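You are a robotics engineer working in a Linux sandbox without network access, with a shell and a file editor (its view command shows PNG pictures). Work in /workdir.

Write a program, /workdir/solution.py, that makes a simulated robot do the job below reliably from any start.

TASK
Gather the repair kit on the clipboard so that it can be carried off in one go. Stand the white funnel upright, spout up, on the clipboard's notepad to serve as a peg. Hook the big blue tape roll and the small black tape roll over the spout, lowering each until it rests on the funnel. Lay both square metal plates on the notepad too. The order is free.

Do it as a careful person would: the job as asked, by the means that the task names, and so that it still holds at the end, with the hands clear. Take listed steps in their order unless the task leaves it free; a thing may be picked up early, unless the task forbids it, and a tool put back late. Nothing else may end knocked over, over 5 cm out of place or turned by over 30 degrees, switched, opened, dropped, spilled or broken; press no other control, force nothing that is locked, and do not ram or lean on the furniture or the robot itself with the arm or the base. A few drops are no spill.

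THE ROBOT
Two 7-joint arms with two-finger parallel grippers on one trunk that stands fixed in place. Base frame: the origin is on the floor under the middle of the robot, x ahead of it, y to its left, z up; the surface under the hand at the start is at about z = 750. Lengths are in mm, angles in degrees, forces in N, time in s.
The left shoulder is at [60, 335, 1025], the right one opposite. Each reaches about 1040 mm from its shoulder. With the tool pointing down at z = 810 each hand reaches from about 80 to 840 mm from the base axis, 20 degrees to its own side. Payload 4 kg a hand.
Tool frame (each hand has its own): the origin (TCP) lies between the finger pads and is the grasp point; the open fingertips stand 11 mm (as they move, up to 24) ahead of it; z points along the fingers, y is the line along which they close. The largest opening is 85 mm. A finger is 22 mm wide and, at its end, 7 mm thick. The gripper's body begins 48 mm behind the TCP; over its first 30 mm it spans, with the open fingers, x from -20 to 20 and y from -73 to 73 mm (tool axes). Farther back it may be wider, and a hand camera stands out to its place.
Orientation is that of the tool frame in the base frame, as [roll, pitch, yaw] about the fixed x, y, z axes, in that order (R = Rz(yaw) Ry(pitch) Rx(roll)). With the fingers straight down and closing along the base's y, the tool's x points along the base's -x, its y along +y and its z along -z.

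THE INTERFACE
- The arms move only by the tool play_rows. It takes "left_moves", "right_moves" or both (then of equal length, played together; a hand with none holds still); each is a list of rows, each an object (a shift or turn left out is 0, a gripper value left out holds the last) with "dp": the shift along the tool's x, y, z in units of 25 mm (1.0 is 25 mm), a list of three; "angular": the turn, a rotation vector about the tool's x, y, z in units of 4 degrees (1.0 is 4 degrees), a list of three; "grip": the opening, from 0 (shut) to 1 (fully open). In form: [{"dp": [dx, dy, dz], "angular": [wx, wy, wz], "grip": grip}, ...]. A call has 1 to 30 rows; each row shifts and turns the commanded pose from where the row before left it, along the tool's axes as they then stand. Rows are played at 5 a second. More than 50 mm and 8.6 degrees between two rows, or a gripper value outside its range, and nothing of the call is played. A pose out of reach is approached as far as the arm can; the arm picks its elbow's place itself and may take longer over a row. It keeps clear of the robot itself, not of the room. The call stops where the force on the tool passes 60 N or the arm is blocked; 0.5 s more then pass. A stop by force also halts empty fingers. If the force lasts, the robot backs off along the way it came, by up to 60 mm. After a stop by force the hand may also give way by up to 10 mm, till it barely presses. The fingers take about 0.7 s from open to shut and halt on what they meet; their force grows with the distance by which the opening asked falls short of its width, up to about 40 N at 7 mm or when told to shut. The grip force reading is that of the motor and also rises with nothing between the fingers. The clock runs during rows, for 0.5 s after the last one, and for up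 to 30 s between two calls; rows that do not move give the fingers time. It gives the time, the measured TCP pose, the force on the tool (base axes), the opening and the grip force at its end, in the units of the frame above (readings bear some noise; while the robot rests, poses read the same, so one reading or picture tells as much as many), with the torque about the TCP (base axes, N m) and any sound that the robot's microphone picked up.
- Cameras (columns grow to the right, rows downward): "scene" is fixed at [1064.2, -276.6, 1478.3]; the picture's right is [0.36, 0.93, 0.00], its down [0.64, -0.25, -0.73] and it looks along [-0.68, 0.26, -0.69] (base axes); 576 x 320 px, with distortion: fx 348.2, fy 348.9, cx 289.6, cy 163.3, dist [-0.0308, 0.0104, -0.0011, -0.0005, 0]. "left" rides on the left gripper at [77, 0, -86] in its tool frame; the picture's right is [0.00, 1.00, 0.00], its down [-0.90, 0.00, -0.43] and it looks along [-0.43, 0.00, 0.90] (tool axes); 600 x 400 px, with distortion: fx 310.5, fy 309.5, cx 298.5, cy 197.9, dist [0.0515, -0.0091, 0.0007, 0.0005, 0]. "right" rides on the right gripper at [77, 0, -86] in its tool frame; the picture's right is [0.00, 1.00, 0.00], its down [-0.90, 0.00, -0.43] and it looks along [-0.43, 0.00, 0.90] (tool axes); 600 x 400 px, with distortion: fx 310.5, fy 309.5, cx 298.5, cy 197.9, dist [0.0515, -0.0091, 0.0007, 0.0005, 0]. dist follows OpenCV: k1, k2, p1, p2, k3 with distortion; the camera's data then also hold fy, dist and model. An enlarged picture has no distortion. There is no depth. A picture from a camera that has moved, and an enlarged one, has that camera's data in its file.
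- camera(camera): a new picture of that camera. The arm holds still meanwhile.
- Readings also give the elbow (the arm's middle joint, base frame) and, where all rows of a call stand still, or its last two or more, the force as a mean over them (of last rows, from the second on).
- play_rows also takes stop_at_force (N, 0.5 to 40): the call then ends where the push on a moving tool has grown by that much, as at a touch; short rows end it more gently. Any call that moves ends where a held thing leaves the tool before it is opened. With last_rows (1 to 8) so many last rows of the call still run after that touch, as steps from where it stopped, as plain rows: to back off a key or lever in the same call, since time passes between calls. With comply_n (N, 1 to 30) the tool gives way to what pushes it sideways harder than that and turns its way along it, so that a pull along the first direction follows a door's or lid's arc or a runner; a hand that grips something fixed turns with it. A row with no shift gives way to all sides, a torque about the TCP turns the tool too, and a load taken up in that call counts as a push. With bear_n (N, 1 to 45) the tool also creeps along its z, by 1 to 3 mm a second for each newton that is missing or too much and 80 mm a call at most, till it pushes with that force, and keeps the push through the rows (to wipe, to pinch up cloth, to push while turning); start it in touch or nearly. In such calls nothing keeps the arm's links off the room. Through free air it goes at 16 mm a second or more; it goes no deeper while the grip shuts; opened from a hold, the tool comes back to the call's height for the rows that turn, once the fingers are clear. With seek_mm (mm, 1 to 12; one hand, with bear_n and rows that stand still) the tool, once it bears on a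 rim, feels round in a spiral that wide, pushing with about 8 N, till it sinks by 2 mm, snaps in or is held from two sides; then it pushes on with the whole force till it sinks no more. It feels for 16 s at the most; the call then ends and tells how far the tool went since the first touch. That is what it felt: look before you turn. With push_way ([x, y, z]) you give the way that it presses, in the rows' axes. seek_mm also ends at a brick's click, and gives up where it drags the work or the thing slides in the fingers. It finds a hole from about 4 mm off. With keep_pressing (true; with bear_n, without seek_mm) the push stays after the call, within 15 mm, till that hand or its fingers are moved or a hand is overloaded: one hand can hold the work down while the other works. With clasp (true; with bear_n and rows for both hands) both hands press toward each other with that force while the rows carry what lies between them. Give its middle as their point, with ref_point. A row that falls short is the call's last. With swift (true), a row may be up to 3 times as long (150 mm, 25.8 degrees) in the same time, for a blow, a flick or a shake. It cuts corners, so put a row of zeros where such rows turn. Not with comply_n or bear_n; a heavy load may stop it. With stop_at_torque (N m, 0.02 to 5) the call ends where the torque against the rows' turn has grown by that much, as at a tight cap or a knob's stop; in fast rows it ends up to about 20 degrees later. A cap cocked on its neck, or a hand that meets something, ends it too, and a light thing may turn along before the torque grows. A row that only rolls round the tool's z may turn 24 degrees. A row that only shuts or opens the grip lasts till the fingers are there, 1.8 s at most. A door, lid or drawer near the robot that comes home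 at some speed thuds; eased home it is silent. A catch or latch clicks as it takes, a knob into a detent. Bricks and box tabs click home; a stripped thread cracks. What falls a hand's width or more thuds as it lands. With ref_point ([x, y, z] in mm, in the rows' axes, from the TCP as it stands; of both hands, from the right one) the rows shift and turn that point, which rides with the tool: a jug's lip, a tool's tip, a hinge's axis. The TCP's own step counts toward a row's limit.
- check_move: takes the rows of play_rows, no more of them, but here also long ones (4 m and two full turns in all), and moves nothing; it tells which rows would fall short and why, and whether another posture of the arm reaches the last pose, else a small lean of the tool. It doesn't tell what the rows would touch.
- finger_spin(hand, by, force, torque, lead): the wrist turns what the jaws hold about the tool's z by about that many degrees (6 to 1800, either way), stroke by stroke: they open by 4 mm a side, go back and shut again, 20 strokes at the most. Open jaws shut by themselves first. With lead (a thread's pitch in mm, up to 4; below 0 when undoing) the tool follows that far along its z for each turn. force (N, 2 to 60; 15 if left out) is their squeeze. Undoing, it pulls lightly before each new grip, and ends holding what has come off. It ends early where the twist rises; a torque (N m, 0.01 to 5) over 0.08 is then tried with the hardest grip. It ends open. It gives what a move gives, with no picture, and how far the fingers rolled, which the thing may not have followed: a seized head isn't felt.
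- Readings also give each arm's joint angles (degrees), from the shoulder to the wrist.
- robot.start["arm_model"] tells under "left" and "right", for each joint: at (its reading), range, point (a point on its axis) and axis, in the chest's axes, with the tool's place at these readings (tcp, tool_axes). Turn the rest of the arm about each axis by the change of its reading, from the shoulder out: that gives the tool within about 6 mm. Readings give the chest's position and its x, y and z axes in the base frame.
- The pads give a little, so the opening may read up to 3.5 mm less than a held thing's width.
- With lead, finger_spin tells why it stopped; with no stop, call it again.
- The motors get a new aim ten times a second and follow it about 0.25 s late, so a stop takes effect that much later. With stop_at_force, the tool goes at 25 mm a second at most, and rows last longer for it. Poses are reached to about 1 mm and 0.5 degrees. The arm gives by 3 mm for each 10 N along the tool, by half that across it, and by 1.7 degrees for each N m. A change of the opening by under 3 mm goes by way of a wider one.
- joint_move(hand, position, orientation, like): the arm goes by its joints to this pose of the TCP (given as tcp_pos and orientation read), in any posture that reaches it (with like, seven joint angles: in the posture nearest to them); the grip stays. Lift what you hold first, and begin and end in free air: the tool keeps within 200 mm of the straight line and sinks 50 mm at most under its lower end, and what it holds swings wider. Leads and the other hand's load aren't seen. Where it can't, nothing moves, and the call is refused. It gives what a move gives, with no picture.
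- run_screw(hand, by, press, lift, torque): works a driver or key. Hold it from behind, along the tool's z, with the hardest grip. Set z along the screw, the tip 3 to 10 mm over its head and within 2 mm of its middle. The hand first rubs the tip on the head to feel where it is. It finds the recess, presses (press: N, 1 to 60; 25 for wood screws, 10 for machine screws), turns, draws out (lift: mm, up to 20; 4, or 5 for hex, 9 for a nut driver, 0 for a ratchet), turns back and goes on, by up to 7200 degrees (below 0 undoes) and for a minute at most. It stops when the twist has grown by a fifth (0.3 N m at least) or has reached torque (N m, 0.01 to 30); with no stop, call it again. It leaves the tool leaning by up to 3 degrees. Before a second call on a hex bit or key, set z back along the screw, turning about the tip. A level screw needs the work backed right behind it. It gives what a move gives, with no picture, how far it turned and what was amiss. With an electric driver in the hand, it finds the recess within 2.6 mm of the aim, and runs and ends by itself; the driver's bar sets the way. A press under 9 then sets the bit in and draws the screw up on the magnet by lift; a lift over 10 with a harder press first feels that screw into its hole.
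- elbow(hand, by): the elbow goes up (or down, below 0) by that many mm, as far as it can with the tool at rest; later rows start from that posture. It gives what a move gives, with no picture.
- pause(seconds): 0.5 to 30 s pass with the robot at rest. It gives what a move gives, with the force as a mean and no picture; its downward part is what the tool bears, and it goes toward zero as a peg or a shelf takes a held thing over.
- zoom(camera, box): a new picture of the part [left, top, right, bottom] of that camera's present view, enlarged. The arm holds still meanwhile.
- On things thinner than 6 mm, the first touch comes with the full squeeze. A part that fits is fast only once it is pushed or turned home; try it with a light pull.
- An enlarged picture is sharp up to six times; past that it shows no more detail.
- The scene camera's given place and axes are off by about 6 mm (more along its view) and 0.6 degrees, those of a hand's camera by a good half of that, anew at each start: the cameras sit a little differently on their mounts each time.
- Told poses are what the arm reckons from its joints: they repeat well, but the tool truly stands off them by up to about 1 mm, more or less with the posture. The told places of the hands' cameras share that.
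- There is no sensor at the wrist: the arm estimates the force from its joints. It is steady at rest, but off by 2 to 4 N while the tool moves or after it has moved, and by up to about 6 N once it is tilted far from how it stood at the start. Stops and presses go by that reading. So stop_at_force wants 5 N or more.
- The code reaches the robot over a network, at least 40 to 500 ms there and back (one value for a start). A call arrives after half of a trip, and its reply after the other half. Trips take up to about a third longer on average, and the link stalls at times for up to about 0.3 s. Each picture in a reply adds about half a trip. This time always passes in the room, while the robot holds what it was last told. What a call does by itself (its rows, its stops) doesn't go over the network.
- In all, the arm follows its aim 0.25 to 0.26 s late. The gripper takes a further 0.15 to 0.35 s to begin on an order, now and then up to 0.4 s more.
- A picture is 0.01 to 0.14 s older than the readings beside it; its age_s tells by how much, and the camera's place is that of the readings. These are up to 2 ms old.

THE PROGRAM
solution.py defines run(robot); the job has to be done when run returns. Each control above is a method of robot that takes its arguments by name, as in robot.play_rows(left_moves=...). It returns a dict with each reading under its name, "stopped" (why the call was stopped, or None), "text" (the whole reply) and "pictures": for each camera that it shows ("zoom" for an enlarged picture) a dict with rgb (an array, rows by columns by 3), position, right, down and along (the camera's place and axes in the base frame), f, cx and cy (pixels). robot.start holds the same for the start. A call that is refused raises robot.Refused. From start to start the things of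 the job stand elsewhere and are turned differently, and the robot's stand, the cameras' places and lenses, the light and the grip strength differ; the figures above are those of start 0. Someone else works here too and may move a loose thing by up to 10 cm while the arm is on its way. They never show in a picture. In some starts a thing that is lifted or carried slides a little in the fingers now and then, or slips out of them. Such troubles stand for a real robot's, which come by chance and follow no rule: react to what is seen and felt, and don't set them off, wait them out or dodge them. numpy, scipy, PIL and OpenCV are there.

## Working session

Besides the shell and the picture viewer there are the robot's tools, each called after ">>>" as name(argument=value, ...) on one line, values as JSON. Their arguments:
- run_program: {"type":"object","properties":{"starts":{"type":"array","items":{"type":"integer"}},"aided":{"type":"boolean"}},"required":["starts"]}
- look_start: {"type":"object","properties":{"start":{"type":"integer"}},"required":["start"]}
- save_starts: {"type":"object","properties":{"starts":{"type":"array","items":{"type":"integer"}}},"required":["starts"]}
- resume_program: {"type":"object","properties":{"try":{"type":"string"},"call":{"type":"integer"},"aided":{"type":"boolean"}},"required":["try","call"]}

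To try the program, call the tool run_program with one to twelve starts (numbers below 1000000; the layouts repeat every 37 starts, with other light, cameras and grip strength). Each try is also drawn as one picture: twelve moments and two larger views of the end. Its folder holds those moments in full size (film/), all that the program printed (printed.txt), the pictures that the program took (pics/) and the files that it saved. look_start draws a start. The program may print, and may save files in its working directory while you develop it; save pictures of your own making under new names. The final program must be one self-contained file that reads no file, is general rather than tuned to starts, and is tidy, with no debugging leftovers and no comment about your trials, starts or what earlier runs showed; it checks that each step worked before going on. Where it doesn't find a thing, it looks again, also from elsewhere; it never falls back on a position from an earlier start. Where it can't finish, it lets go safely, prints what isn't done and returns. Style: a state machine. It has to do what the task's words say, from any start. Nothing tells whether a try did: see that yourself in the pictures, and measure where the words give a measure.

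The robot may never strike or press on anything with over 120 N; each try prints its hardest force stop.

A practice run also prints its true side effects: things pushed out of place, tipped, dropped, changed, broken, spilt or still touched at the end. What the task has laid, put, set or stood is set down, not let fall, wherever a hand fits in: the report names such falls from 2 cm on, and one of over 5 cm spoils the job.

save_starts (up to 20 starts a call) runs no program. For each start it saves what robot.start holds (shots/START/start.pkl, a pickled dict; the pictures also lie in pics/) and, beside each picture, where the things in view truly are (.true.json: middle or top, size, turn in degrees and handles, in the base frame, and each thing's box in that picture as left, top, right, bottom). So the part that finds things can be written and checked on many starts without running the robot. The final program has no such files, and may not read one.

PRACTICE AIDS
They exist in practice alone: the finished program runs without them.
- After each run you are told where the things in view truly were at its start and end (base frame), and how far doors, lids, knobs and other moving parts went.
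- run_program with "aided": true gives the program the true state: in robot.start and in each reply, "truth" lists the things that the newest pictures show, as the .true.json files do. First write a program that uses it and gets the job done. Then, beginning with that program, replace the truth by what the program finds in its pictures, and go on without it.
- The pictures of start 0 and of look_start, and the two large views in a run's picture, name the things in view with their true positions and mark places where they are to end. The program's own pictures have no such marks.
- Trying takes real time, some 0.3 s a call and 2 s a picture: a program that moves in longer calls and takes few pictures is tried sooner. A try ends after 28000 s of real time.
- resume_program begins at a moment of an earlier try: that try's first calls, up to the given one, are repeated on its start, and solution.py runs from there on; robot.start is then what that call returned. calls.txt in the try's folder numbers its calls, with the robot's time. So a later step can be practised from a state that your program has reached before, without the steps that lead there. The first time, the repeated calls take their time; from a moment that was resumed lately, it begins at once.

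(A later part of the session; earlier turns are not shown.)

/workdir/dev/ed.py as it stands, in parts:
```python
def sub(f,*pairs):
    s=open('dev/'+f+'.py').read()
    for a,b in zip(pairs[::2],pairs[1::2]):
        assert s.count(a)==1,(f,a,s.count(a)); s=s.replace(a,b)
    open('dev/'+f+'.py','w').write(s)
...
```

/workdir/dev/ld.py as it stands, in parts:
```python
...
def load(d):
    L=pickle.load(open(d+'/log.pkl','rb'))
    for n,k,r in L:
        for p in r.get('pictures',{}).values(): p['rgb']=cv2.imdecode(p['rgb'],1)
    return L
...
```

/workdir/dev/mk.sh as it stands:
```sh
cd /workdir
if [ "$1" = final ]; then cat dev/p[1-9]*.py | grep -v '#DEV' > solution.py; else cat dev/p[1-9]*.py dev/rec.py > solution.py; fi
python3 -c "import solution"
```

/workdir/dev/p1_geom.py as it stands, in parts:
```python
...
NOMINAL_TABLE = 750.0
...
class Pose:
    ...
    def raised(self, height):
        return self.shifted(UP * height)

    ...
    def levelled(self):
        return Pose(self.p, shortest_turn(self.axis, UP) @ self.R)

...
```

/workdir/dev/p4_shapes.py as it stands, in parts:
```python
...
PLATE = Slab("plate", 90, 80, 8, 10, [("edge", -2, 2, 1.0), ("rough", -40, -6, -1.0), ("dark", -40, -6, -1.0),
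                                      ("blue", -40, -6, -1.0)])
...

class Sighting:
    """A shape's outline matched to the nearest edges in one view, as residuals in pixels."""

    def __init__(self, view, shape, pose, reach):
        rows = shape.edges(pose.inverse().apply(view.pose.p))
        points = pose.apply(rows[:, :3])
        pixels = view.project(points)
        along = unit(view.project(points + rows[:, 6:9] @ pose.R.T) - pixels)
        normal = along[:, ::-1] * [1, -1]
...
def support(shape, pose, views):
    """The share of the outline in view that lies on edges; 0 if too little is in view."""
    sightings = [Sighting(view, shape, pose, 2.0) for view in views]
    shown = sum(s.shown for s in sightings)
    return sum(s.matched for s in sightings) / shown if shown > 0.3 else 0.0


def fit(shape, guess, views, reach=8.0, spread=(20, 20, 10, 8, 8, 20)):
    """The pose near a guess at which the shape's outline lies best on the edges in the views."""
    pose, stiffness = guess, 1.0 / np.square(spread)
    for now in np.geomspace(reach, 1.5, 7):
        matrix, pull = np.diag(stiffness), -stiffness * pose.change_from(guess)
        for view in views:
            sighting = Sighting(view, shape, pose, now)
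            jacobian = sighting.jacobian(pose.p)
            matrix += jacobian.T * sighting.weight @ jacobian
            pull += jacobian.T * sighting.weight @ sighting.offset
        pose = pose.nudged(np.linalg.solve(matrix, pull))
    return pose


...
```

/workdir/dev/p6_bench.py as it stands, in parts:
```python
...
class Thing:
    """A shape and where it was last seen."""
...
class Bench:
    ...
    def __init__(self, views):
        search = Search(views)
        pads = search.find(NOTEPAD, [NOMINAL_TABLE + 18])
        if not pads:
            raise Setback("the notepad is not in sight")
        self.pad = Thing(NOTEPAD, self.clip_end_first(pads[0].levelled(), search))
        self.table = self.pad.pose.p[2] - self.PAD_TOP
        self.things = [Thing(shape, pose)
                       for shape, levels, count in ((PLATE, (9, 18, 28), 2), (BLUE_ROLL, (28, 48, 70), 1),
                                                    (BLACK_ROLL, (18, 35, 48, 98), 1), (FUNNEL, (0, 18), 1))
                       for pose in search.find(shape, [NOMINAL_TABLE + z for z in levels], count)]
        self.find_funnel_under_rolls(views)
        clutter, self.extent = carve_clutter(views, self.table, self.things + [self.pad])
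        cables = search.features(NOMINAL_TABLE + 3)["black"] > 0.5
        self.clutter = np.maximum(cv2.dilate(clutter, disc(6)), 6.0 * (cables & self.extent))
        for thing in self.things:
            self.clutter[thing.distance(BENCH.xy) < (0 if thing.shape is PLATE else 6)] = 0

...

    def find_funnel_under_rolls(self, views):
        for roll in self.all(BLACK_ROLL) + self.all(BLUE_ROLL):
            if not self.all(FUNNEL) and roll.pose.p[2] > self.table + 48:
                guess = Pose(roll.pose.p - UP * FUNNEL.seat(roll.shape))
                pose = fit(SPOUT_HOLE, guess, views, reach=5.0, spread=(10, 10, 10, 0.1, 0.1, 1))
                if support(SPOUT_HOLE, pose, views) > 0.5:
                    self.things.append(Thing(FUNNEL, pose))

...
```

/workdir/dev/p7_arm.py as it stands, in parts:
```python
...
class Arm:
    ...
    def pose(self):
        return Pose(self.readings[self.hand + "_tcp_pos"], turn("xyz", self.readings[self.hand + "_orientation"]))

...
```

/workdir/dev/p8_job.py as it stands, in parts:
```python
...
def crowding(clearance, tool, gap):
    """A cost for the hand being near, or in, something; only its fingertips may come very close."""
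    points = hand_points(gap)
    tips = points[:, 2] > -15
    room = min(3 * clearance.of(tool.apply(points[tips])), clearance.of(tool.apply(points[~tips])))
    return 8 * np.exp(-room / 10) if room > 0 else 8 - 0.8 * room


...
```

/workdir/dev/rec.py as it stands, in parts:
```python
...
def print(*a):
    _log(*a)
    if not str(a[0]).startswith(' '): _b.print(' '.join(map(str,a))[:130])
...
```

```bash
cd /workdir; cat dev/p8_job.py; cat dev/t5.py dev/ld.py dev/ed.py
```

```text
# ------------------------------------------------------------------ planning

class Grasp:
    """A way to hold a shape: the tool's pose in the shape's frame, with the openings before and during the hold."""

    def __init__(self, pinch, depth, yaw, lean, width, opening, cost):
        rotation = tool_rotation(yaw, lean)
        corner_drop = 11.0 * abs(rotation[2, 0])
        ahead = (depth / 2 - corner_drop) / -rotation[2, 2] - tip_length(width)
        self.tool = Pose(np.array(pinch) + ahead * rotation[:, 2], rotation)
        self.depth, self.width, self.opening, self.cost = depth, width, opening, cost


@functools.lru_cache(maxsize=None)
def grasps(shape):
    """Plates are held across, the funnel by its spout, the small roll from outside and the big one by its wall."""
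    yaws = range(0, 360, 20)
    if shape is PLATE:
        return [Grasp((x, 0, -3), 6, yaw, lean, 80, FULL_GAP, (x / 14) ** 2 + abs(lean) / 6)
                for x in (0, -8, 8, -16, 16, -24, 24) for yaw in (0, 180) for lean in (0, -6, 6, -12, 12, -20, 20)]
    if shape is FUNNEL:
        return [Grasp((0, 0, 102), 40, yaw, lean, 14, 45, abs(lean) / 40)
                for yaw in yaws for lean in (0, -15, 15, -28, 28)]
    if shape is BLACK_ROLL:
        return [Grasp((0, 0, -8), 16, yaw, lean, 62, 80, abs(lean) / 40)
                for yaw in yaws for lean in (0, -15, 15, -28, 28)]
    # The hand has to lean, or its linkage would come down on the spout.
    return [Grasp(turn("z", yaw) @ (0, y, -10), 20, yaw, lean, 18, 40, 0.3 * (lean < 0))
            for yaw in yaws for y in (-47, 47) for lean in (-27, 27)]


def crowding(clearance, tool, gap):
    """A cost for the hand being near, or in, something; only its fingertips may come very close."""
    points = hand_points(gap)
    tips = points[:, 2] > -15
    room = min(3 * clearance.of(tool.apply(points[tips])), clearance.of(tool.apply(points[~tips])))
    return 8 * np.exp(-room / 10) if room > 0 else 8 - 0.8 * room


class Plan:
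    """Which arm takes a thing, with which grasp, and the pose at which it is to be set down."""

    def __init__(self, cost, thing, arm, grasp, target):
        self.cost, self.thing, self.arm, self.grasp, self.target = cost, thing, arm, grasp, target

    @property
    def pick(self):
        return self.thing.pose @ self.grasp.tool


def best_target(arm, tool, hold, gap, targets, clearance, limit=IMPOSSIBLE):
    """The cheapest (cost, target) for a thing that is held at `tool`, if one costs less than the limit."""
    best = limit, None
    for cost, target in targets:
        place = target @ hold
        cost += arm.strain(place)
        if cost < best[0]:
            spin = arm.yaw_for(place) - arm.yaw_for(tool)
            cost += abs(spin) / 100 + arm.strain(place.raised(110 if target.p[2] > NOMINAL_TABLE + 50 else 40))
            if cost < best[0]:
                cost += crowding(clearance, place, gap)
            if cost < best[0]:
                cost += max(map(arm.strain, line(tool.raised(40), place.raised(40), 100, spin, turn_step=25)))
            if cost < best[0]:
                best = cost, target
    return best


def best_plan(bench, thing, targets, arms, failed):
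    """The cheapest plan that takes a thing to one of the targets, away from tool poses that have failed."""
    clearance = bench.clearance(without=thing)
    picks = []
    for arm, grasp in itertools.product(arms, grasps(thing.shape)):
        tool = thing.pose @ grasp.tool
        cost = grasp.cost + arm.strain(tool) + arm.strain(tool.raised(grasp.depth + 25))
        if cost < IMPOSSIBLE:
            cost += crowding(clearance, tool, grasp.opening)
            cost += sum(3 * np.exp(-(norm(tool.change_from(other)) / 12) ** 2) for other in failed)
            picks.append((cost, arm, grasp, tool))
    best = None
    for cost, arm, grasp, tool in sorted(picks, key=lambda pick: pick[0]):
        limit = (best.cost if best else IMPOSSIBLE) - cost
        if limit > 0:
            more, target = best_target(arm, tool, grasp.tool, grasp.width, targets, clearance, limit)
            if target:
                best = Plan(cost + more, thing, arm, grasp, target)
    return best


# --------------------------------------------------------- the state machine

class State(enum.Enum):
    SURVEY = enum.auto()
    CHOOSE = enum.auto()
    APPROACH = enum.auto()
    GRASP = enum.auto()
    CARRY = enum.auto()
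    LOWER = enum.auto()
    RELEASE = enum.auto()
    VERIFY = enum.auto()
    RECOVER = enum.auto()
    FINISH = enum.auto()
    DONE = enum.auto()


class Job:
    """Each state is the method of its name, and returns the next state."""

    MOST_SETBACKS, MOST_STEPS = 14, 300
    # x, distance from the bench's middle line, z, yaw and lean for the left hand; mirrored for the right.
    SURVEY_POSES = ((420, 250, 1090, 20, 0), (580, 150, 1090, 70, 12), (540, 250, 1090, 170, 22),
                    (600, 260, 1085, 265, 6))
    REST = (300, 470, 1120, 190, 0)
    MIDDLE_LINE = -45.0

    def __init__(self, robot):
        self.robot = robot
        self.readings = dict(robot.start)
        self.arms = [Arm(robot, hand, self.readings) for hand in HANDS]
        self.first_views = [View(robot.start["pictures"][arm.hand], arm.camera, arm.pose, arm.gap)
                            for arm in self.arms]
        self.bench = self.plan = self.hold = None
        self.surveyed = False
        self.setbacks = 0
        self.failed = []

    def run(self):
        state = State.SURVEY
        for steps in itertools.count():
            if state is State.DONE:
                return
            if state is not State.FINISH and (self.setbacks > self.MOST_SETBACKS or steps > self.MOST_STEPS):
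                state = State.FINISH
            try:
                state = getattr(self, state.name.lower())()
            except (Setback, self.robot.Refused) as trouble:
                print(f"{state.name.lower()}: {trouble}")
                self.setbacks += 1
                state = State.RECOVER

    # Helpers

    def station(self, arm, x, y, z, yaw, lean):
        return Pose((x, self.MIDDLE_LINE + arm.side * y, z), tool_rotation(arm.side * yaw, lean))

    def go_aloft(self, arm, station):
        """Takes an empty hand to a station high above the bench."""
        goal = self.station(arm, *station)
        if arm.is_at(goal):
            return
        if self.bench:
            arm.travel(goal, self.bench.clearance())
        else:
            arm.follow(line(arm.pose, goal, 45, arm.yaw_for(goal) - arm.present_yaw()))

    def holding(self):
        return self.hold is not None and -6 < self.plan.arm.gap - self.plan.grasp.width < 4

    def track(self, thing, views):
        """Updates a thing's pose from close views; returns how far it has moved."""
        pose = fit(thing.shape, thing.pose, views, reach=5.0, spread=(10, 10, 0.5, 0.3, 0.3, 10))
        DEV.append(("track " + thing.shape.name, 0, support(thing.shape, pose, views), pose))  #DEV
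        if support(thing.shape, pose, views) < 0.65:
            around = Grid(thing.pose.p[:2] - 220, thing.pose.p[:2] + 220, BENCH.cell)
            twins = [other for other in self.bench.all(thing.shape) if other is not thing]
            found = Search(views, around).find(thing.shape, [thing.pose.p[2]], 1 + len(twins))
            found = [pose for pose in found if all(norm(pose.p - twin.pose.p) > 20 for twin in twins)]
            if not found:
                raise Setback(f"the {thing.shape.name} is not where it was expected")
            pose = found[0]
            if isinstance(thing.shape, Round):
                pose = Pose(pose.p, shortest_turn(thing.pose.axis, pose.axis) @ thing.pose.R)
        moved = norm(pose.change_from(thing.pose))
        thing.pose = pose
        return moved

    def inspect_load(self):
        """Checks that the thing is still held and measures how it sits in the fingers."""
        arm, shape = self.plan.arm, self.plan.thing.shape
        if not self.holding():
            raise Setback(f"the {shape.name} has left the fingers")
        view = arm.look()
        pose = fit(shape, arm.pose @ self.hold.inverse(), [view], reach=6.0, spread=(5, 5, 5, 4, 4, 4))
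        DEV.append(("held " + shape.name, 0, support(shape, pose, [view]), pose))  #DEV
        if support(shape, pose, [view]) > 0.5:
            self.hold = pose.inverse() @ arm.pose
        return view

    def let_go(self):
        """Lowers whatever is held until it rests, opens the fingers and takes the hand up."""
        if self.hold is None:
            return
        arm = self.plan.arm
        if arm.gap > 4:
            arm.feel(arm.pose.raised(self.bench.table + 8 - arm.pose.p[2]))
            arm.grip(arm.gap + 12)
        self.hold = None
        arm.move(arm.pose.raised(60))

    # States

    def survey(self):
        """Looks at the whole bench from several places, a little different after every setback."""
        views = self.first_views
        angle = 2.4 * self.setbacks
        change = np.array([20 * np.cos(angle) - 20, 25 * np.sin(angle), 0, 10 * np.sin(angle), 0])
        for station in self.SURVEY_POSES:
            for arm in sorted(self.arms, key=lambda arm: arm.side * arm.pose.p[1]):
                self.go_aloft(arm, station + change)
                if arm.gap < FULL_GAP - 2:
                    arm.grip(FULL_GAP)
            views = views + [arm.look() for arm in self.arms]
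        if self.first_views:
            calibrate(views)
            self.first_views = []
        self.bench = Bench(views)
        self.surveyed = True
        return State.CHOOSE

    def choose(self):
        """Plans the next transfer: into place if that can be done, else to a free spot on the table."""
        bench = self.bench
        if not bench.undone():
            return State.FINISH if self.surveyed else State.SURVEY
        for thing in bench.movable():
            self.plan = best_plan(bench, thing, bench.targets(thing), self.arms, self.failed)
            if self.plan:
                return State.APPROACH
        if not self.surveyed:
            return State.SURVEY
        raise Setback("no way to get: " + ", ".join(bench.undone()))

    def approach(self):
        """Brings the open hand just above the thing, looking twice on the way."""
        plan, arm = self.plan, self.plan.arm
        self.surveyed = False
        for other in self.arms:
            if other is not arm:
                self.go_aloft(other, self.REST)
        arm.travel((plan.pick @ Pose((0, 0, -50))).raised(plan.grasp.depth + 35), self.bench.clearance())
        if self.track(plan.thing, [arm.look()]) > 10:
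            return State.CHOOSE
        arm.move(plan.pick.shifted(plan.thing.pose.axis * (plan.grasp.depth + 22)))
        if self.track(plan.thing, [arm.look()]) > 10:
            return State.CHOOSE
        return State.GRASP

    def grasp(self):
        """Feels down around the thing, shuts the fingers and lifts it off."""
        plan, arm, thing = self.plan, self.plan.arm, self.plan.thing
        up = thing.pose.axis
        if abs(arm.gap - plan.grasp.opening) > 3:
            arm.grip(plan.grasp.opening)
        above = plan.pick.shifted(up * (plan.grasp.depth + 8))
        arm.move(above)
        if thing.shape is PLATE:
            # The fingertips find the table, then leave room to grow as they shut.
            arm.feel(plan.pick.shifted(-8 * up))
            arm.move(arm.pose.shifted(3 * up))
        else:
            arm.feel(plan.pick)
        if (arm.pose.p - plan.pick.p) @ up < 0.4 * plan.grasp.depth:
            arm.grip(0)
            self.hold = thing.pose.inverse() @ arm.pose
            if self.holding():
                arm.move(arm.pose.raised(20), step=10)
                return State.CARRY
            self.hold = None
            arm.grip(plan.grasp.opening)
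        self.failed.append(plan.pick)
        arm.move(above.raised(20))
        raise Setback(f"the fingers did not get round the {thing.shape.name}")

    def carry(self):
        """Takes the thing to just above its target; a roll goes above the spout."""
        plan, shape = self.plan, self.plan.thing.shape
        self.inspect_load()
        clearance = self.bench.clearance(without=plan.thing)
        underside = np.vstack([shape.rim * k for k in (1.0, 0.7, 0.4, 0.1)]) - UP * shape.origin_height
        rise = next(rise for rise in itertools.count(15, 4)
                    if clearance.of(plan.target.raised(rise - 10).apply(underside)) > 0)
        plan.arm.travel(plan.target.raised(rise) @ self.hold, clearance, self.hold.inverse().apply(underside))
        return State.LOWER

    def lower(self):
        """Lines the thing up with its target and lowers it until it rests."""
        plan, arm, shape = self.plan, self.plan.arm, self.plan.thing.shape
        height = (arm.pose @ self.hold.inverse()).p[2] - plan.target.p[2]
        self.inspect_load()
        place = plan.target @ self.hold
        arm.move(place.raised(height))
        touched = arm.feel(place.raised(-8))
        short = arm.pose.p[2] - place.p[2]
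        print("   lower", touched, round(short, 1))  #DEV
        if not self.holding():
            raise Setback(f"the {shape.name} has left the fingers")
        return State.RELEASE

    def release(self):
        """Opens the fingers a little and draws the hand straight up."""
        plan, arm = self.plan, self.plan.arm
        plan.thing.pose = Pose(plan.target.p, plan.target.R)
        if plan.thing.shape is PLATE:
            plan.thing.pose = arm.pose @ self.hold.inverse()
        arm.grip(plan.grasp.width + (7 if plan.thing.shape is BLUE_ROLL else 14))
        self.hold = None
        arm.move(arm.pose.raised(plan.grasp.depth + 15), step=8)
        return State.VERIFY

    def verify(self):
        """Looks at where the thing has come to rest."""
        plan, arm = self.plan, self.plan.arm
        arm.move(arm.pose.raised(90 if isinstance(plan.thing.shape, Roll) else 25))
        if arm.gap < FULL_GAP - 2:
            arm.grip(FULL_GAP)
        view = arm.look()
        self.track(plan.thing, [view])
        return State.CHOOSE

    def recover(self):
        self.let_go()
        return State.SURVEY

    def finish(self):
        """Takes the hands away and reports."""
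        try:
            self.let_go()
            for arm in sorted(self.arms, key=lambda arm: arm.side * arm.pose.p[1]):
                self.go_aloft(arm, self.REST)
        except (Setback, self.robot.Refused) as trouble:
            print(f"finish: {trouble}")
        undone = self.bench.undone() if self.bench else ["anything, as the notepad was not found"]
        print("Not done: " + "; ".join(undone) if undone else "The repair kit is gathered on the clipboard.")
        return State.DONE


def run(robot):
    Job(robot).run()
import sys; sys.path.insert(0,'.')
from t_cal import *
import solution as S
L=load(sys.argv[1])
class R: start=L[0][2]
rd=dict(R.start); arms={h:S.Arm(R,h,rd) for h in HANDS}; V=[]
for n,k,r in L:
    rd.update(r)
    for c,p in r['pictures'].items():
        if c in arms: a=arms[c]; V.append(S.View(p,a.camera,a.pose,a.gap))
S.calibrate(V); t=time.time(); B=S.Bench(V); print(time.time()-t,B.undone())
for i in range(5):
    th=B.movable()[0]; t=time.time(); p=S.best_plan(B,th,B.targets(th),arms.values(),[])
    print(p.thing.shape.name,th.pose.p,p.arm.hand,'cost %.1f'%p.cost,p.grasp.tool.p,'yaw %.0f'%S.split(p.pick)[0],S.split(p.pick)[1],'->',p.target.p,'yaw %.0f'%S.split(p.target@p.grasp.tool)[0],'%.1f s'%(time.time()-t))
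    assert norm(S.line(p.arm.pose,p.pick,30)[-1].change_from(p.pick))<1e-3
    th.pose=p.target
print(B.undone())
import pickle,cv2,numpy as np,glob
def load(d):
    L=pickle.load(open(d+'/log.pkl','rb'))
    for n,k,r in L:
        for p in r.get('pictures',{}).values(): p['rgb']=cv2.imdecode(p['rgb'],1)
    return L
def truths(L,upto=None):
    T={}
    for n,k,r in L[:upto]:
        tr=r.get('truth') or []
        if isinstance(tr,dict): tr=tr['things']
        for t in tr: T[(t['name'],tuple(np.round(np.array(t['centre'])/20)))]=t
    return list(T.values())
def sub(f,*pairs):
    s=open('dev/'+f+'.py').read()
    for a,b in zip(pairs[::2],pairs[1::2]):
        assert s.count(a)==1,(f,a,s.count(a)); s=s.replace(a,b)
    open('dev/'+f+'.py','w').write(s)
def cut(f,a,b,new):
    s=open('dev/'+f+'.py').read(); i=s.index(a); j=s.index(b,i) if b else len(s)
    open('dev/'+f+'.py','w').write(s[:i]+new+s[j:])
```

View /workdir/start0/pics/000_scene.png

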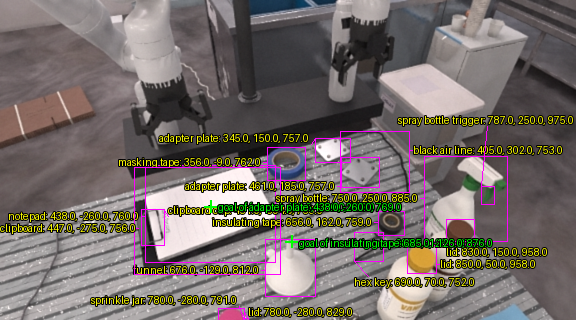

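```bash
cd /workdir; ls shots/0 shots/0/pics; python3 -c "
import json
d=json.load(open('shots/0/pics/000_scene.true.json'))
for t in (d['things'] if isinstance(d,dict) else d): print(t)
"; cat dev/t_cal.py dev/mont.py; ls runs/005_start28
```

```text
shots/0:
pics
start.pkl

shots/0/pics:
000_left.json
000_left.png
000_left.true.json
000_right.json
000_right.png
000_right.true.json
000_scene.json
000_scene.png
000_scene.true.json
{'name': 'funnel', 'centre': [676.0, -129.0, 812.0], 'size': [135.0, 115.0, 125.0], 'yaw': -159.0, 'tilt': 0, 'foot_top_z': [750.0, 875.0], 'box': [265, 239, 315, 296]}
{'name': 'notepad', 'centre': [438.0, -260.0, 760.0], 'size': [297.0, 210.0, 12.0], 'yaw': 94.0, 'tilt': 0, 'foot_top_z': [754.0, 766.0], 'box': [145, 165, 275, 262]}
{'name': 'masking tape', 'centre': [356.0, -9.0, 762.0], 'size': [112.0, 112.0, 25.0], 'yaw': 138.0, 'tilt': 0, 'foot_top_z': [750.0, 775.0], 'box': [267, 147, 305, 180]}
{'name': 'insulating tape', 'centre': [656.0, 162.0, 759.0], 'size': [62.0, 62.0, 19.0], 'yaw': 179.0, 'tilt': 0, 'foot_top_z': [750.0, 769.0], 'box': [378, 211, 404, 235]}
{'name': 'adapter plate', 'centre': [345.0, 150.0, 757.0], 'size': [90.0, 80.0, 14.0], 'yaw': 98.0, 'tilt': 0, 'foot_top_z': [750.0, 764.0], 'box': [315, 138, 350, 162]}
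{'name': 'adapter plate', 'centre': [461.0, 185.0, 757.0], 'size': [90.0, 80.0, 14.0], 'yaw': 119.0, 'tilt': 0, 'foot_top_z': [750.0, 764.0], 'box': [341, 157, 379, 187]}
{'name': 'clipboard', 'centre': [447.0, -275.0, 756.0], 'size': [335.0, 232.0, 13.0], 'yaw': 92.0, 'tilt': 0, 'foot_top_z': [750.0, 763.0], 'box': [134, 167, 280, 274]}
{'name': 'clipboard clip', 'centre': [451.0, -394.0, 769.0], 'handles': [[451.0, -387.0, 769.0]], 'moves': 'turns', 'axis': [1.0, 0.04, 0.0], 'pivot': [452.0, -427.0, 764.0], 'now': -0.4, 'shut_open': [0.0, 45.0], 'box': [141, 209, 164, 245]}
{'name': 'black air line', 'centre': [405.0, 302.0, 753.0], 'corners': [[311.0, 320.0, 753.0], [298.0, 205.0, 753.0], [580.0, 270.0, 753.0], [580.0, 270.0, 753.0]], 'top_z': 753.0, 'box': [340, 131, 409, 192]}
{'name': 'lid', 'centre': [780.0, -280.0, 829.0], 'size': [47.0, 47.0, 15.0], 'yaw': 90.0, 'tilt': 0, 'foot_top_z': [821.0, 836.0], 'box': [218, 308, 244, 329]}
{'name': 'spray bottle trigger', 'centre': [787.0, 250.0, 975.0], 'handles': [[793.0, 250.0, 970.0]], 'moves': 'turns', 'axis': [0.0, 1.0, 0.0], 'pivot': [782.0, 250.0, 998.0], 'now': -0.0, 'shut_open': [0.0, 20.0], 'box': [481, 186, 494, 204]}
{'name': 'spray bottle', 'centre': [750.0, 250.0, 885.0], 'size': [111.0, 58.0, 270.0], 'yaw': -180.0, 'tilt': 0, 'foot_top_z': [750.0, 1020.0], 'box': [424, 156, 507, 241]}
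{'name': 'sprinkle jar', 'centre': [780.0, -280.0, 791.0], 'size': [56.0, 56.0, 83.0], 'yaw': 90.0, 'tilt': 0, 'foot_top_z': [750.0, 833.0], 'box': [243, 318, 248, 329]}
{'name': 'lid', 'centre': [830.0, 150.0, 958.0], 'size': [44.0, 44.0, 16.0], 'yaw': 90.0, 'tilt': 0, 'foot_top_z': [950.0, 966.0], 'box': [446, 219, 474, 244]}
{'name': 'hex key', 'centre': [690.0, 70.0, 752.0], 'size': [95.0, 36.0, 5.0], 'yaw': 100.0, 'tilt': 0, 'foot_top_z': [750.0, 755.0], 'handles': [[707.0, 64.0, 752.0]], 'box': [354, 232, 383, 261]}
{'name': 'lid', 'centre': [850.0, 50.0, 958.0], 'size': [44.0, 44.0, 16.0], 'yaw': 90.0, 'tilt': 0, 'foot_top_z': [950.0, 966.0], 'box': [407, 245, 436, 273]}
import sys,time; sys.path.insert(0,'dev')
from ld import *; from mont import mont
DEV=[]
for f in ['p1_geom','p2_hand','p3_view','p4_shapes','p5_map']: exec(compile(open(f'dev/{f}.py').read(),f,'exec'))
np.set_printoptions(precision=2,suppress=True,linewidth=170)
def views_of(L,cams=None):
    cams=cams or {}; rd={}; V=[]
    for idx,(n,k,r) in enumerate(L):
        rd.update(r)
        for c,p in r['pictures'].items():
            h=k.get('camera',c)
            if h in HANDS:
                T=Pose(rd[h+'_tcp_pos'],turn('xyz',rd[h+'_orientation']))
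                if h not in cams: cams[h]=Camera(p,T)
                v=View(p,cams[h],T,rd[h+'_finger_gap']); v.hand=h; v.idx=idx; v.truth=r.get('truth'); v.picture=p; V.append(v)
    return V,cams
NM={'plate':'adapter plate','funnel':'funnel','notepad':'notepad','blue tape roll':'masking tape','black tape roll':'insulating tape'}
def terr(name,pose,T):
    best=None
    for t in T:
        if t['name']!=NM[name]: continue
        c=np.array(t['centre'],float); top=t['foot_top_z'][1]
        if name=='funnel': c=c-10*turn('z',t['yaw'])[:,0]; c[2]=t['foot_top_z'][0]
        elif name=='plate': c[2]+= 7 if t['tilt']>90 else 1
        else: c[2]=top
        e=pose.p-c
        if best is None or norm(e)<norm(best[:3]): best=np.r_[e,(heading(pose.R[:,0])-t['yaw']+90)%180-90 if name in('plate','notepad') else 0,pose.tilt,t['tilt']]
    return best
def draw(v,things):
    im=(v.rgb*128).clip(0,255).astype(np.uint8)[...,::-1].copy()
    for sh,p in things:
        for u in v.project(p.apply(sh.edges(p.inverse().apply(v.pose.p))[:,:3])): cv2.circle(im,tuple((u*8).clip(-1e5,1e5).astype(int)),5,(0,0,255),-1,shift=3)
    return im
if __name__=='__main__':
    for d in sys.argv[1:]:
        L=load(d); V,cams=views_of(L); V=V[:10]; t=time.time(); calibrate(V); T=truths(L,13)
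        print(d,'t %.1f'%(time.time()-t),[c.mount.change_from(c.told_mount) for c in cams.values()])
        S=Search(V); DEV.clear(); t=time.time()
        F={sh:S.find(sh,[750+z for z in lv],n) for sh,lv,n in [(NOTEPAD,[18],1),(FUNNEL,[0],1),(BLUE_ROLL,[18],1),(BLACK_ROLL,[18],1),(PLATE,[9,18,28],2)]}
        print('  t %.1f'%(time.time()-t))
        for n,sc,b,p in DEV:
            ch=any(p is q for f in F.values() for q in f); e=terr(n,p,T)
            if ch or (norm(e[:3])>10 and b>.55): print('  ','*' if ch else ' ',n,sc,b,e)
import sys,cv2,numpy as np
def mont(ims,out,cols=3,w=600,h=400):
    T=[]
    for im in ims:
        if im.ndim==2: im=cv2.cvtColor(im,cv2.COLOR_GRAY2BGR)
        s=min(w/im.shape[1],h/im.shape[0]); im=cv2.resize(im,None,fx=s,fy=s,interpolation=cv2.INTER_AREA if s<1 else cv2.INTER_LINEAR) if s!=1 else im
        c=np.zeros((h,w,3),np.uint8); c[:min(h,im.shape[0]),:min(w,im.shape[1])]=im[:h,:w]; T.append(c)
    while len(T)%cols: T.append(np.zeros((h,w,3),np.uint8))
    cv2.imwrite(out,np.vstack([np.hstack(T[i:i+cols]) for i in range(0,len(T),cols)]))
if __name__=='__main__':
    mont([cv2.imread(f) for f in sys.argv[3:]],sys.argv[1],int(sys.argv[2]))
calls.txt
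film
film.png
log.pkl
pics
printed.txt
solution.py
```

```bash
cd /workdir; cat > /tmp/e.py <<'EOF'
import sys; sys.path.insert(0,'dev')
from ed import *
sub('p6_bench','''        self.things = [Thing(shape, pose)
''','''        self.things = [Thing(shape, self.settle(shape, pose, views))
''','''    def find_funnel_under_rolls(self, views):''','''    def settle(self, shape, pose, views):
        """The pose refitted as lying flat on the table or the notepad, if the views bear that out."""
        for floor in (self.table, self.pad.pose.p[2]):
            sink = pose.p[2] - shape.origin_height - floor
            if abs(sink) < (3 if shape is PLATE else 6) and pose.tilt < (2.5 if shape is PLATE else 9):
                flat = fit(shape, pose.levelled().raised(-sink), views, reach=3.0, spread=SLIDING)
                if support(shape, flat, views) > 0.9 * support(shape, pose, views):
                    return flat
        return pose

    def find_funnel_under_rolls(self, views):''')
sub('p4_shapes','''def fit(shape, guess, views, reach=8.0, spread=(20, 20, 10, 8, 8, 20)):''','''def fit(shape, guess, views, reach=8.0, spread=LOOSE):''',
'''class Sighting:''','''# How far a fit may stray from its guess: shifts along, and turns about, x, y and z.
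LOOSE = (20, 20, 10, 8, 8, 20)
SLIDING = (10, 10, 0.1, 0.1, 0.1, 10)


class Sighting:''')
sub('p8_job','spread=(10, 10, 0.5, 0.3, 0.3, 10)','spread=SLIDING',
'''                cost += crowding(clearance, place, gap)''','''                cost += crowding(clearance, place.raised(10 if target.p[2] > NOMINAL_TABLE + 50 else 0), gap)''',
'''(0, y, -10), 20, yaw''','''(0, y, -9), 18, yaw''')
EOF
python3 /tmp/e.py; sh dev/mk.sh; python3 dev/t5.py runs/005_start28
```

```text
6.946685314178467 ['plate on the notepad', 'plate on the notepad', 'funnel upright on the notepad', 'blue tape roll over the spout', 'black tape roll over the spout']
plate [517.9 118.3 776.6] right cost 0.1 [0.  0.  7.2] yaw -74 [-10.9  -6.7   0. ] -> [ 433.  -170.7  774.1] yaw -87 0.1 s
plate [437.9 126.9 758.1] right cost 0.7 [0.  0.  7.2] yaw -61 [-0. -0.  0.] -> [ 532.8 -164.6  774.1] yaw -87 0.1 s
funnel [ 771.3 -156.2  750.1] right cost 1.3 [ -3.2   1.2 108.4] yaw -20 [  0. -28.   0.] -> [ 490.8 -296.4  766.1] yaw -47 0.1 s
blue tape roll [596.3  97.7 775.2] right cost 7.3 [-47.8  -0.6   8.4] yaw -100 [-0. 27.  0.] -> [ 490.8 -296.4  822.5] yaw -120 0.3 s
black tape roll [714.  -46.6 769.1] right cost 1.2 [-3.2 -1.2  4.9] yaw -160 [-0. 15.  0.] -> [ 490.8 -296.4  846.3] yaw -160 0.2 s
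[]
```

>>> run_program(starts=[0], aided=true)

```text
start 0: the program ran to its end; ended at 998 s after 417 calls; force stops 0; side effects: none; picture: runs/006_start0/film.png
truly, at the start (base frame, mm): funnel middle [676.0, -129.0, 812.0], turned -159.0 degrees; notepad middle [438.0, -260.0, 760.0], turned 94.0 degrees; masking tape middle [356.0, -9.0, 762.0], turned 138.0 degrees; insulating tape middle [656.0, 162.0, 759.0], turned 179.0 degrees; adapter plate middle [345.0, 150.0, 757.0], turned 98.0 degrees; adapter plate middle [461.0, 185.0, 757.0], turned 119.0 degrees; clipboard middle [447.0, -275.0, 756.0], turned 92.0 degrees; clipboard clip middle [451.0, -394.0, 769.0], turned to -0.4 degrees (shut 0.0, open 45.0); black air line middle [405.0, 302.0, 753.0]; lid middle [780.0, -280.0, 829.0], turned 90.0 degrees; spray bottle trigger middle [787.0, 250.0, 975.0], turned to -0.0 degrees (shut 0.0, open 20.0); spray bottle middle [750.0, 250.0, 885.0], turned -180.0 degrees; sprinkle jar middle [780.0, -280.0, 791.0], turned 90.0 degrees; lid middle [830.0, 150.0, 958.0], turned 90.0 degrees; hex key middle [690.0, 70.0, 752.0], turned 100.0 degrees; lid middle [850.0, 50.0, 958.0], turned 90.0 degrees
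truly, at the end (base frame, mm): funnel middle [432.0, -298.0, 828.0], turned -168.0 degrees; notepad middle [438.0, -260.0, 760.0], turned 94.0 degrees; masking tape middle [442.0, -298.0, 811.0], turned 129.0 degrees; insulating tape middle [587.0, 20.0, 759.0], turned -166.0 degrees; adapter plate middle [383.0, -172.0, 773.0], turned 94.0 degrees; adapter plate middle [483.0, -166.0, 773.0], turned 93.0 degrees; clipboard clip middle [451.0, -394.0, 769.0], turned to -0.4 degrees (shut 0.0, open 45.0); black air line middle [405.0, 302.0, 753.0]
truly, parts that move: clipboard clip turns from 0 (shut) to 45 (open) degrees: -0.4 at the start, -0.4 to -0.4 on the way, -0.4 at the end; spray bottle trigger turns from 0 (shut) to 20 (open) degrees: -0 at the start, -0 to -0 on the way, -0 at the end; dial turns from 0 (shut) to 355 (open) degrees: 0 at the start, 0 to 0 on the way, 0 at the end
grasp: stopped in row 4 (left hand): the held thing left the tool; the commanded pose is now the measured one
grasp: the fingers did not get round the plate
grasp: the fingers did not get round the funnel
grasp: the fingers did not get round the funnel
carry: stopped in row 11 (right hand): the held thing left the tool; the commanded pose is now the measured one
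choose: no way to get: funnel upright on the notepad, blue tape roll over the spout, black tape roll over the spout
carry: the left arm fell short of its goal
recover: the left arm fell short of its goal
choose: no way to get: plate on the notepad, funnel upright on the notepad, blue tape roll over the spout, black tape roll over th
choose: no way to get: plate on the notepad, funnel upright on the notepad, blue tape roll over the spout, black tape roll over th
choose: no way to get: plate on the notepad, funnel upright on the notepad, blue tape roll over the spout, black tape roll over th
choose: no way to get: plate on the notepad, funnel upright on the notepad, blue tape roll over the spout, black tape roll over th
choose: no way to get: plate on the notepad, plate on the notepad, funnel upright on the notepad, blue tape roll over the spout, b
carry: stopped in row 14 (right hand): the held thing left the tool; the commanded pose is now the measured one
grasp: stopped in row 4 (right hand): the held thing left the tool; the commanded pose is now the measured one
Not done: black tape roll over the spout
```

```bash
cd /workdir; grep -v '^      \(notepad\|plate\|funnel\|blue\|black\)' runs/006_start0/dev.txt | cut -c1-170 | head -150
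```

```text
> survey call 1 t 0.0
   table 750.4 [array([ 3.3, -5.2, -0.7, -0.2, -0.3, -0.3]), array([ 4.1, -1. , -2. , -0.3, -0.3, -0.2])]
   * plate [462.5 185.9 758.3] tilt 0.0 False
   * plate [346.7 151.6 758.3] tilt 0.0 False
   * blue tape roll [356.4  -7.7 775.3] tilt 0.0 False
   * black tape roll [657.6 162.4 769.4] tilt 0.0 False
   * funnel [ 685.5 -125.7  750.4] tilt 0.0 False
> choose call 17 t 25.8
   plan plate left cost 0.3 [0.  0.  7.2] yaw 119 [-0.  0.  0.] -> [ 482.6 -164.5  774.4] yaw 93 cpu 0.1
> approach call 17 t 25.8
      track plate 0 0.78 [461.3 184.9 758.3] tilt 0.0
      track plate 0 0.96 [460.7 185.9 758.3] tilt 0.1
> grasp call 22 t 46.5
   gap 79.9 [8.4, 38.9, -16.4, 109.6, 18.6, 33.9, 23.7] [ 0.7  0.4  1.1  0.2  0.  -0.3]
> carry call 27 t 55.2
      held plate 0 0.78 [460.2 187.2 776.6] tilt 0.8
> lower call 29 t 60.2
   lower True -1.1
      held plate 0 0.75 [ 482.3 -165.2  790.1] tilt 0.8
   gap 79.9 [41.4, 62.0, -20.7, 56.6, 20.9, 63.1, 26.4] [ 1.7  0.6 -0.9  0.8  0.9  0.3]
> release call 32 t 64.1
> verify call 34 t 66.9
      track plate 0 1.0 [ 483.  -165.1  773.2] tilt 0.3
> choose call 36 t 68.0
   plan plate left cost 3.2 [8.  0.  7.2] yaw 98 [ 0. -0.  0.] -> [ 382.8 -170.4  774.4] yaw 93 cpu 0.1
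> approach call 36 t 68.0
      track plate 0 0.85 [344.6 151.4 758.3] tilt 0.0
      track plate 0 0.99 [344.4 150.9 758.3] tilt 0.0
> grasp call 40 t 74.3
   gap 0.0 [18.3, 32.1, -17.2, 127.5, 24.2, 23.0, 26.8] [-0.5 -0.1  0.8  0.2 -0.   0.1]
grasp: stopped in row 4 (left hand): the held thing left the tool; the commanded pose is now the measured one
> recover call 45 t 83.1
> survey call 46 t 84.6
   table 750.3 [array([ 3.3, -5.2, -0.7, -0.2, -0.3, -0.3]), array([ 4.1, -1. , -2. , -0.3, -0.3, -0.2])]
   * plate [344.6 152.4 754.8] tilt 0.7 False
   * plate [ 483.6 -165.2  774.3] tilt 0.0 True
   * blue tape roll [356.4  -8.3 775.3] tilt 0.0 False
   * black tape roll [657.3 162.3 769.3] tilt 0.0 False
   * funnel [ 685.5 -125.7  750.3] tilt 0.0 False
> choose call 63 t 121.5
   plan plate right cost 6.7 [18.6 -0.   9.2] yaw -82 [ -0.7 -12.3   0. ] -> [ 382.6 -170.9  774.3] yaw -177 cpu 0.1
> approach call 63 t 121.5
      track plate 0 1.0 [344.4 148.9 754.8] tilt 0.7
      track plate 0 0.93 [344.6 147.6 754.8] tilt 0.8
> grasp call 69 t 145.6
   gap 85.3 [49.6, 61.7, -35.4, 62.6, 38.0, 77.4, 13.5] None
grasp: the fingers did not get round the plate
> recover call 73 t 151.9
> survey call 73 t 151.9
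   table 749.7 [array([ 3.3, -5.2, -0.7, -0.2, -0.3, -0.3]), array([ 4.1, -1. , -2. , -0.3, -0.3, -0.2])]
   * plate [345.9 152.4 757.7] tilt 0.0 False
   * plate [ 482.3 -164.9  773.7] tilt 0.0 True
   * blue tape roll [356.4  -8.2 774.7] tilt 0.0 False
   * black tape roll [657.4 162.  768.7] tilt 0.0 False
   * funnel [ 685.8 -126.4  749.8] tilt 0.0 False
> choose call 89 t 189.9
   plan plate left cost 1.3 [8.  0.  7.2] yaw 98 [ 0. -0.  0.] -> [ 382.8 -170.5  773.7] yaw 93 cpu 0.1
> approach call 89 t 189.9
      track plate 0 0.82 [343.9 152.5 757.7] tilt 0.0
      track plate 0 0.93 [343.9 152.  757.6] tilt 0.1
> grasp call 94 t 208.9
   gap 79.9 [26.9, 30.9, -5.0, 127.9, 6.8, 21.2, 44.2] [-0.1  0.2  0.1  0.1  0.2  0. ]
> carry call 99 t 217.2
      held plate 0 0.8 [343.6 152.  777.1] tilt 0.2
> lower call 102 t 225.6
   lower True -0.4
      held plate 0 0.86 [ 382.5 -170.5  789. ] tilt 0.9
   gap 79.9 [51.8, 53.0, -8.8, 74.5, 8.4, 52.0, 23.9] [ 0.4 -0.7 -1.  -0.2  1.1 -0.5]
> release call 105 t 229.7
> verify call 107 t 232.2
      track plate 0 0.96 [ 383.1 -171.2  773.3] tilt 0.3
> choose call 109 t 233.4
   plan funnel right cost 0.1 [  0.   0. 106.] yaw -60 [0. 0. 0.] -> [ 440.2 -296.3  765.7] yaw -67 cpu 0.2
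> approach call 109 t 233.4
      track funnel 0 0.98 [ 685.  -125.7  749.8] tilt 0.0
      track funnel 0 0.91 [ 684.9 -126.2  749.8] tilt 0.0
> grasp call 114 t 246.4
   gap 44.6 [7.2, 59.3, -38.2, 40.0, 32.0, 87.5, 89.7] None
grasp: the fingers did not get round the funnel
> recover call 120 t 258.1
> survey call 120 t 258.1
   table 750.5 [array([ 3.3, -5.2, -0.7, -0.2, -0.3, -0.3]), array([ 4.1, -1. , -2. , -0.3, -0.3, -0.2])]
   * plate [ 483.4 -165.4  774.4] tilt 0.0 True
   * plate [ 384.  -170.9  774.5] tilt 0.0 True
   * blue tape roll [356.8  -7.5 775.5] tilt 0.0 False
   * black tape roll [656.6 162.5 769.5] tilt 0.0 False
   * funnel [ 685.4 -126.4  750.5] tilt 0.0 False
> choose call 137 t 295.1
   plan funnel right cost 0.1 [  0.   0. 106.] yaw -100 [ 0. -0.  0.] -> [ 440.6 -296.7  766.5] yaw -107 cpu 0.2
> approach call 137 t 295.1
      track funnel 0 0.92 [ 684.8 -126.7  750.5] tilt 0.0
      track funnel 0 0.9 [ 685.1 -126.6  750.5] tilt 0.0
> grasp call 142 t 315.5
   gap 44.6 [6.9, 59.6, -39.6, 39.5, 33.1, 88.3, 49.2] None
grasp: the fingers did not get round the funnel
> recover call 148 t 326.8
> survey call 148 t 326.8
   table 750.3 [array([ 3.3, -5.2, -0.7, -0.2, -0.3, -0.3]), array([ 4.1, -1. , -2. , -0.3, -0.3, -0.2])]
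   * plate [ 483.3 -164.9  774.3] tilt 0.0 True
   * blue tape roll [356.1  -8.5 775.3] tilt 0.0 False
   * black tape roll [654.6 161.2 769.3] tilt 0.0 False
   * funnel [ 685.7 -127.1  752.4] tilt 0.4 False
> choose call 165 t 364.0
   plan funnel right cost 0.1 [  0.   0. 106.] yaw 120 [ 0.3 -0.2  0. ] -> [ 440.1 -296.6  766.3] yaw 113 cpu 0.1
> approach call 165 t 364.0
      track funnel 0 0.89 [ 685.6 -126.8  752.4] tilt 0.4
      track funnel 0 0.91 [ 685.7 -127.3  752.4] tilt 0.3
> grasp call 170 t 381.0
   gap 17.6 [9.5, 58.2, -24.3, 46.5, 20.7, 78.0, -85.3] [ 0.2  0.  -0.4  0.4  0.   0.2]
> carry call 175 t 391.4
      held funnel 0 0.94 [ 684.8 -127.   772.1] tilt 0.6
> lower call 177 t 395.6
   lower True -1.6
      held funnel 0 0.63 [ 439.1 -297.2  779.2] tilt 1.5
   gap 17.6 [-16.5, 25.4, -26.6, 113.3, 14.4, 43.7, -85.1] [ 3.1  0.3 -4.   1.  -1.   0.2]
> release call 180 t 399.6
> verify call 182 t 403.2
      track funnel 0 0.76 [ 440.  -298.3  766.3] tilt 0.0
> choose call 185 t 406.0
   plan blue tape roll right cost 6.9 [37.  30.3  8.4] yaw 140 [ -0. -27.   0.] -> [ 440.  -298.3  822.7] yaw 140 cpu 0.3
> approach call 185 t 406.0
      track blue tape roll 0 1.0 [355.4  -9.  775.3] tilt 0.0
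      track blue tape roll 0 1.0 [355.4  -9.1 775.3] tilt 0.0
> grasp call 189 t 411.8
   gap 20.2 [8.5, 52.8, -37.8, 92.0, 4.3, 48.7, -79.2] [-0.8 -0.2 -0.8  0.2  0.2 -0.1]
> carry call 194 t 420.4
      held blue tape roll 0 1.0 [357.8  -9.8 795.3] tilt 0.3
carry: stopped in row 11 (right hand): the held thing left the tool; the commanded pose is now the measured one
> recover call 196 t 423.7
> survey call 197 t 425.1
   table 750.2 [array([ 3.3, -5.2, -0.7, -0.2, -0.3, -0.3]), array([ 4.1, -1. , -2. , -0.3, -0.3, -0.2])]
   * plate [ 481.5 -165.1  772.4] tilt 3.0 True
   * plate [ 383.5 -171.2  774.2] tilt 0.0 True
   * blue tape roll [443.8  -8.4 775.2] tilt 0.0 False
   * black tape roll [655.3 160.8 769.2] tilt 0.0 False
> choose call 215 t 467.4
choose: no way to get: funnel upright on the notepad, blue tape roll over the spout, black tape roll over the spout
> recover call 215 t 467.4
> survey call 215 t 467.4
   table 750.3 [array([ 3.3, -5.2, -0.7, -0.2, -0.3, -0.3]), array([ 4.1, -1. , -2. , -0.3, -0.3, -0.2])]
   * plate [ 383.7 -170.6  774.3] tilt 0.0 True
   * plate [ 483.5 -165.3  774.3] tilt 0.0 True
   * blue tape roll [443.7  -8.2 775.3] tilt 0.0 False
   * black tape roll [654.9 160.6 765.9] tilt 5.0 False
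   * funnel [ 440.3 -298.3  766.3] tilt 0.0 True
> choose call 233 t 519.0
   plan blue tape roll left cost 9.9 [47.8  0.6  8.4] yaw 80 [-0. 27.  0.] -> [ 440.3 -298.3  822.7] yaw 100 cpu 0.3
> approach call 233 t 519.0
      track blue tape roll 0 1.0 [441.6  -9.8 775.3] tilt 0.0
      track blue tape roll 0 0.83 [441.2  -9.6 775.2] tilt 0.0
```

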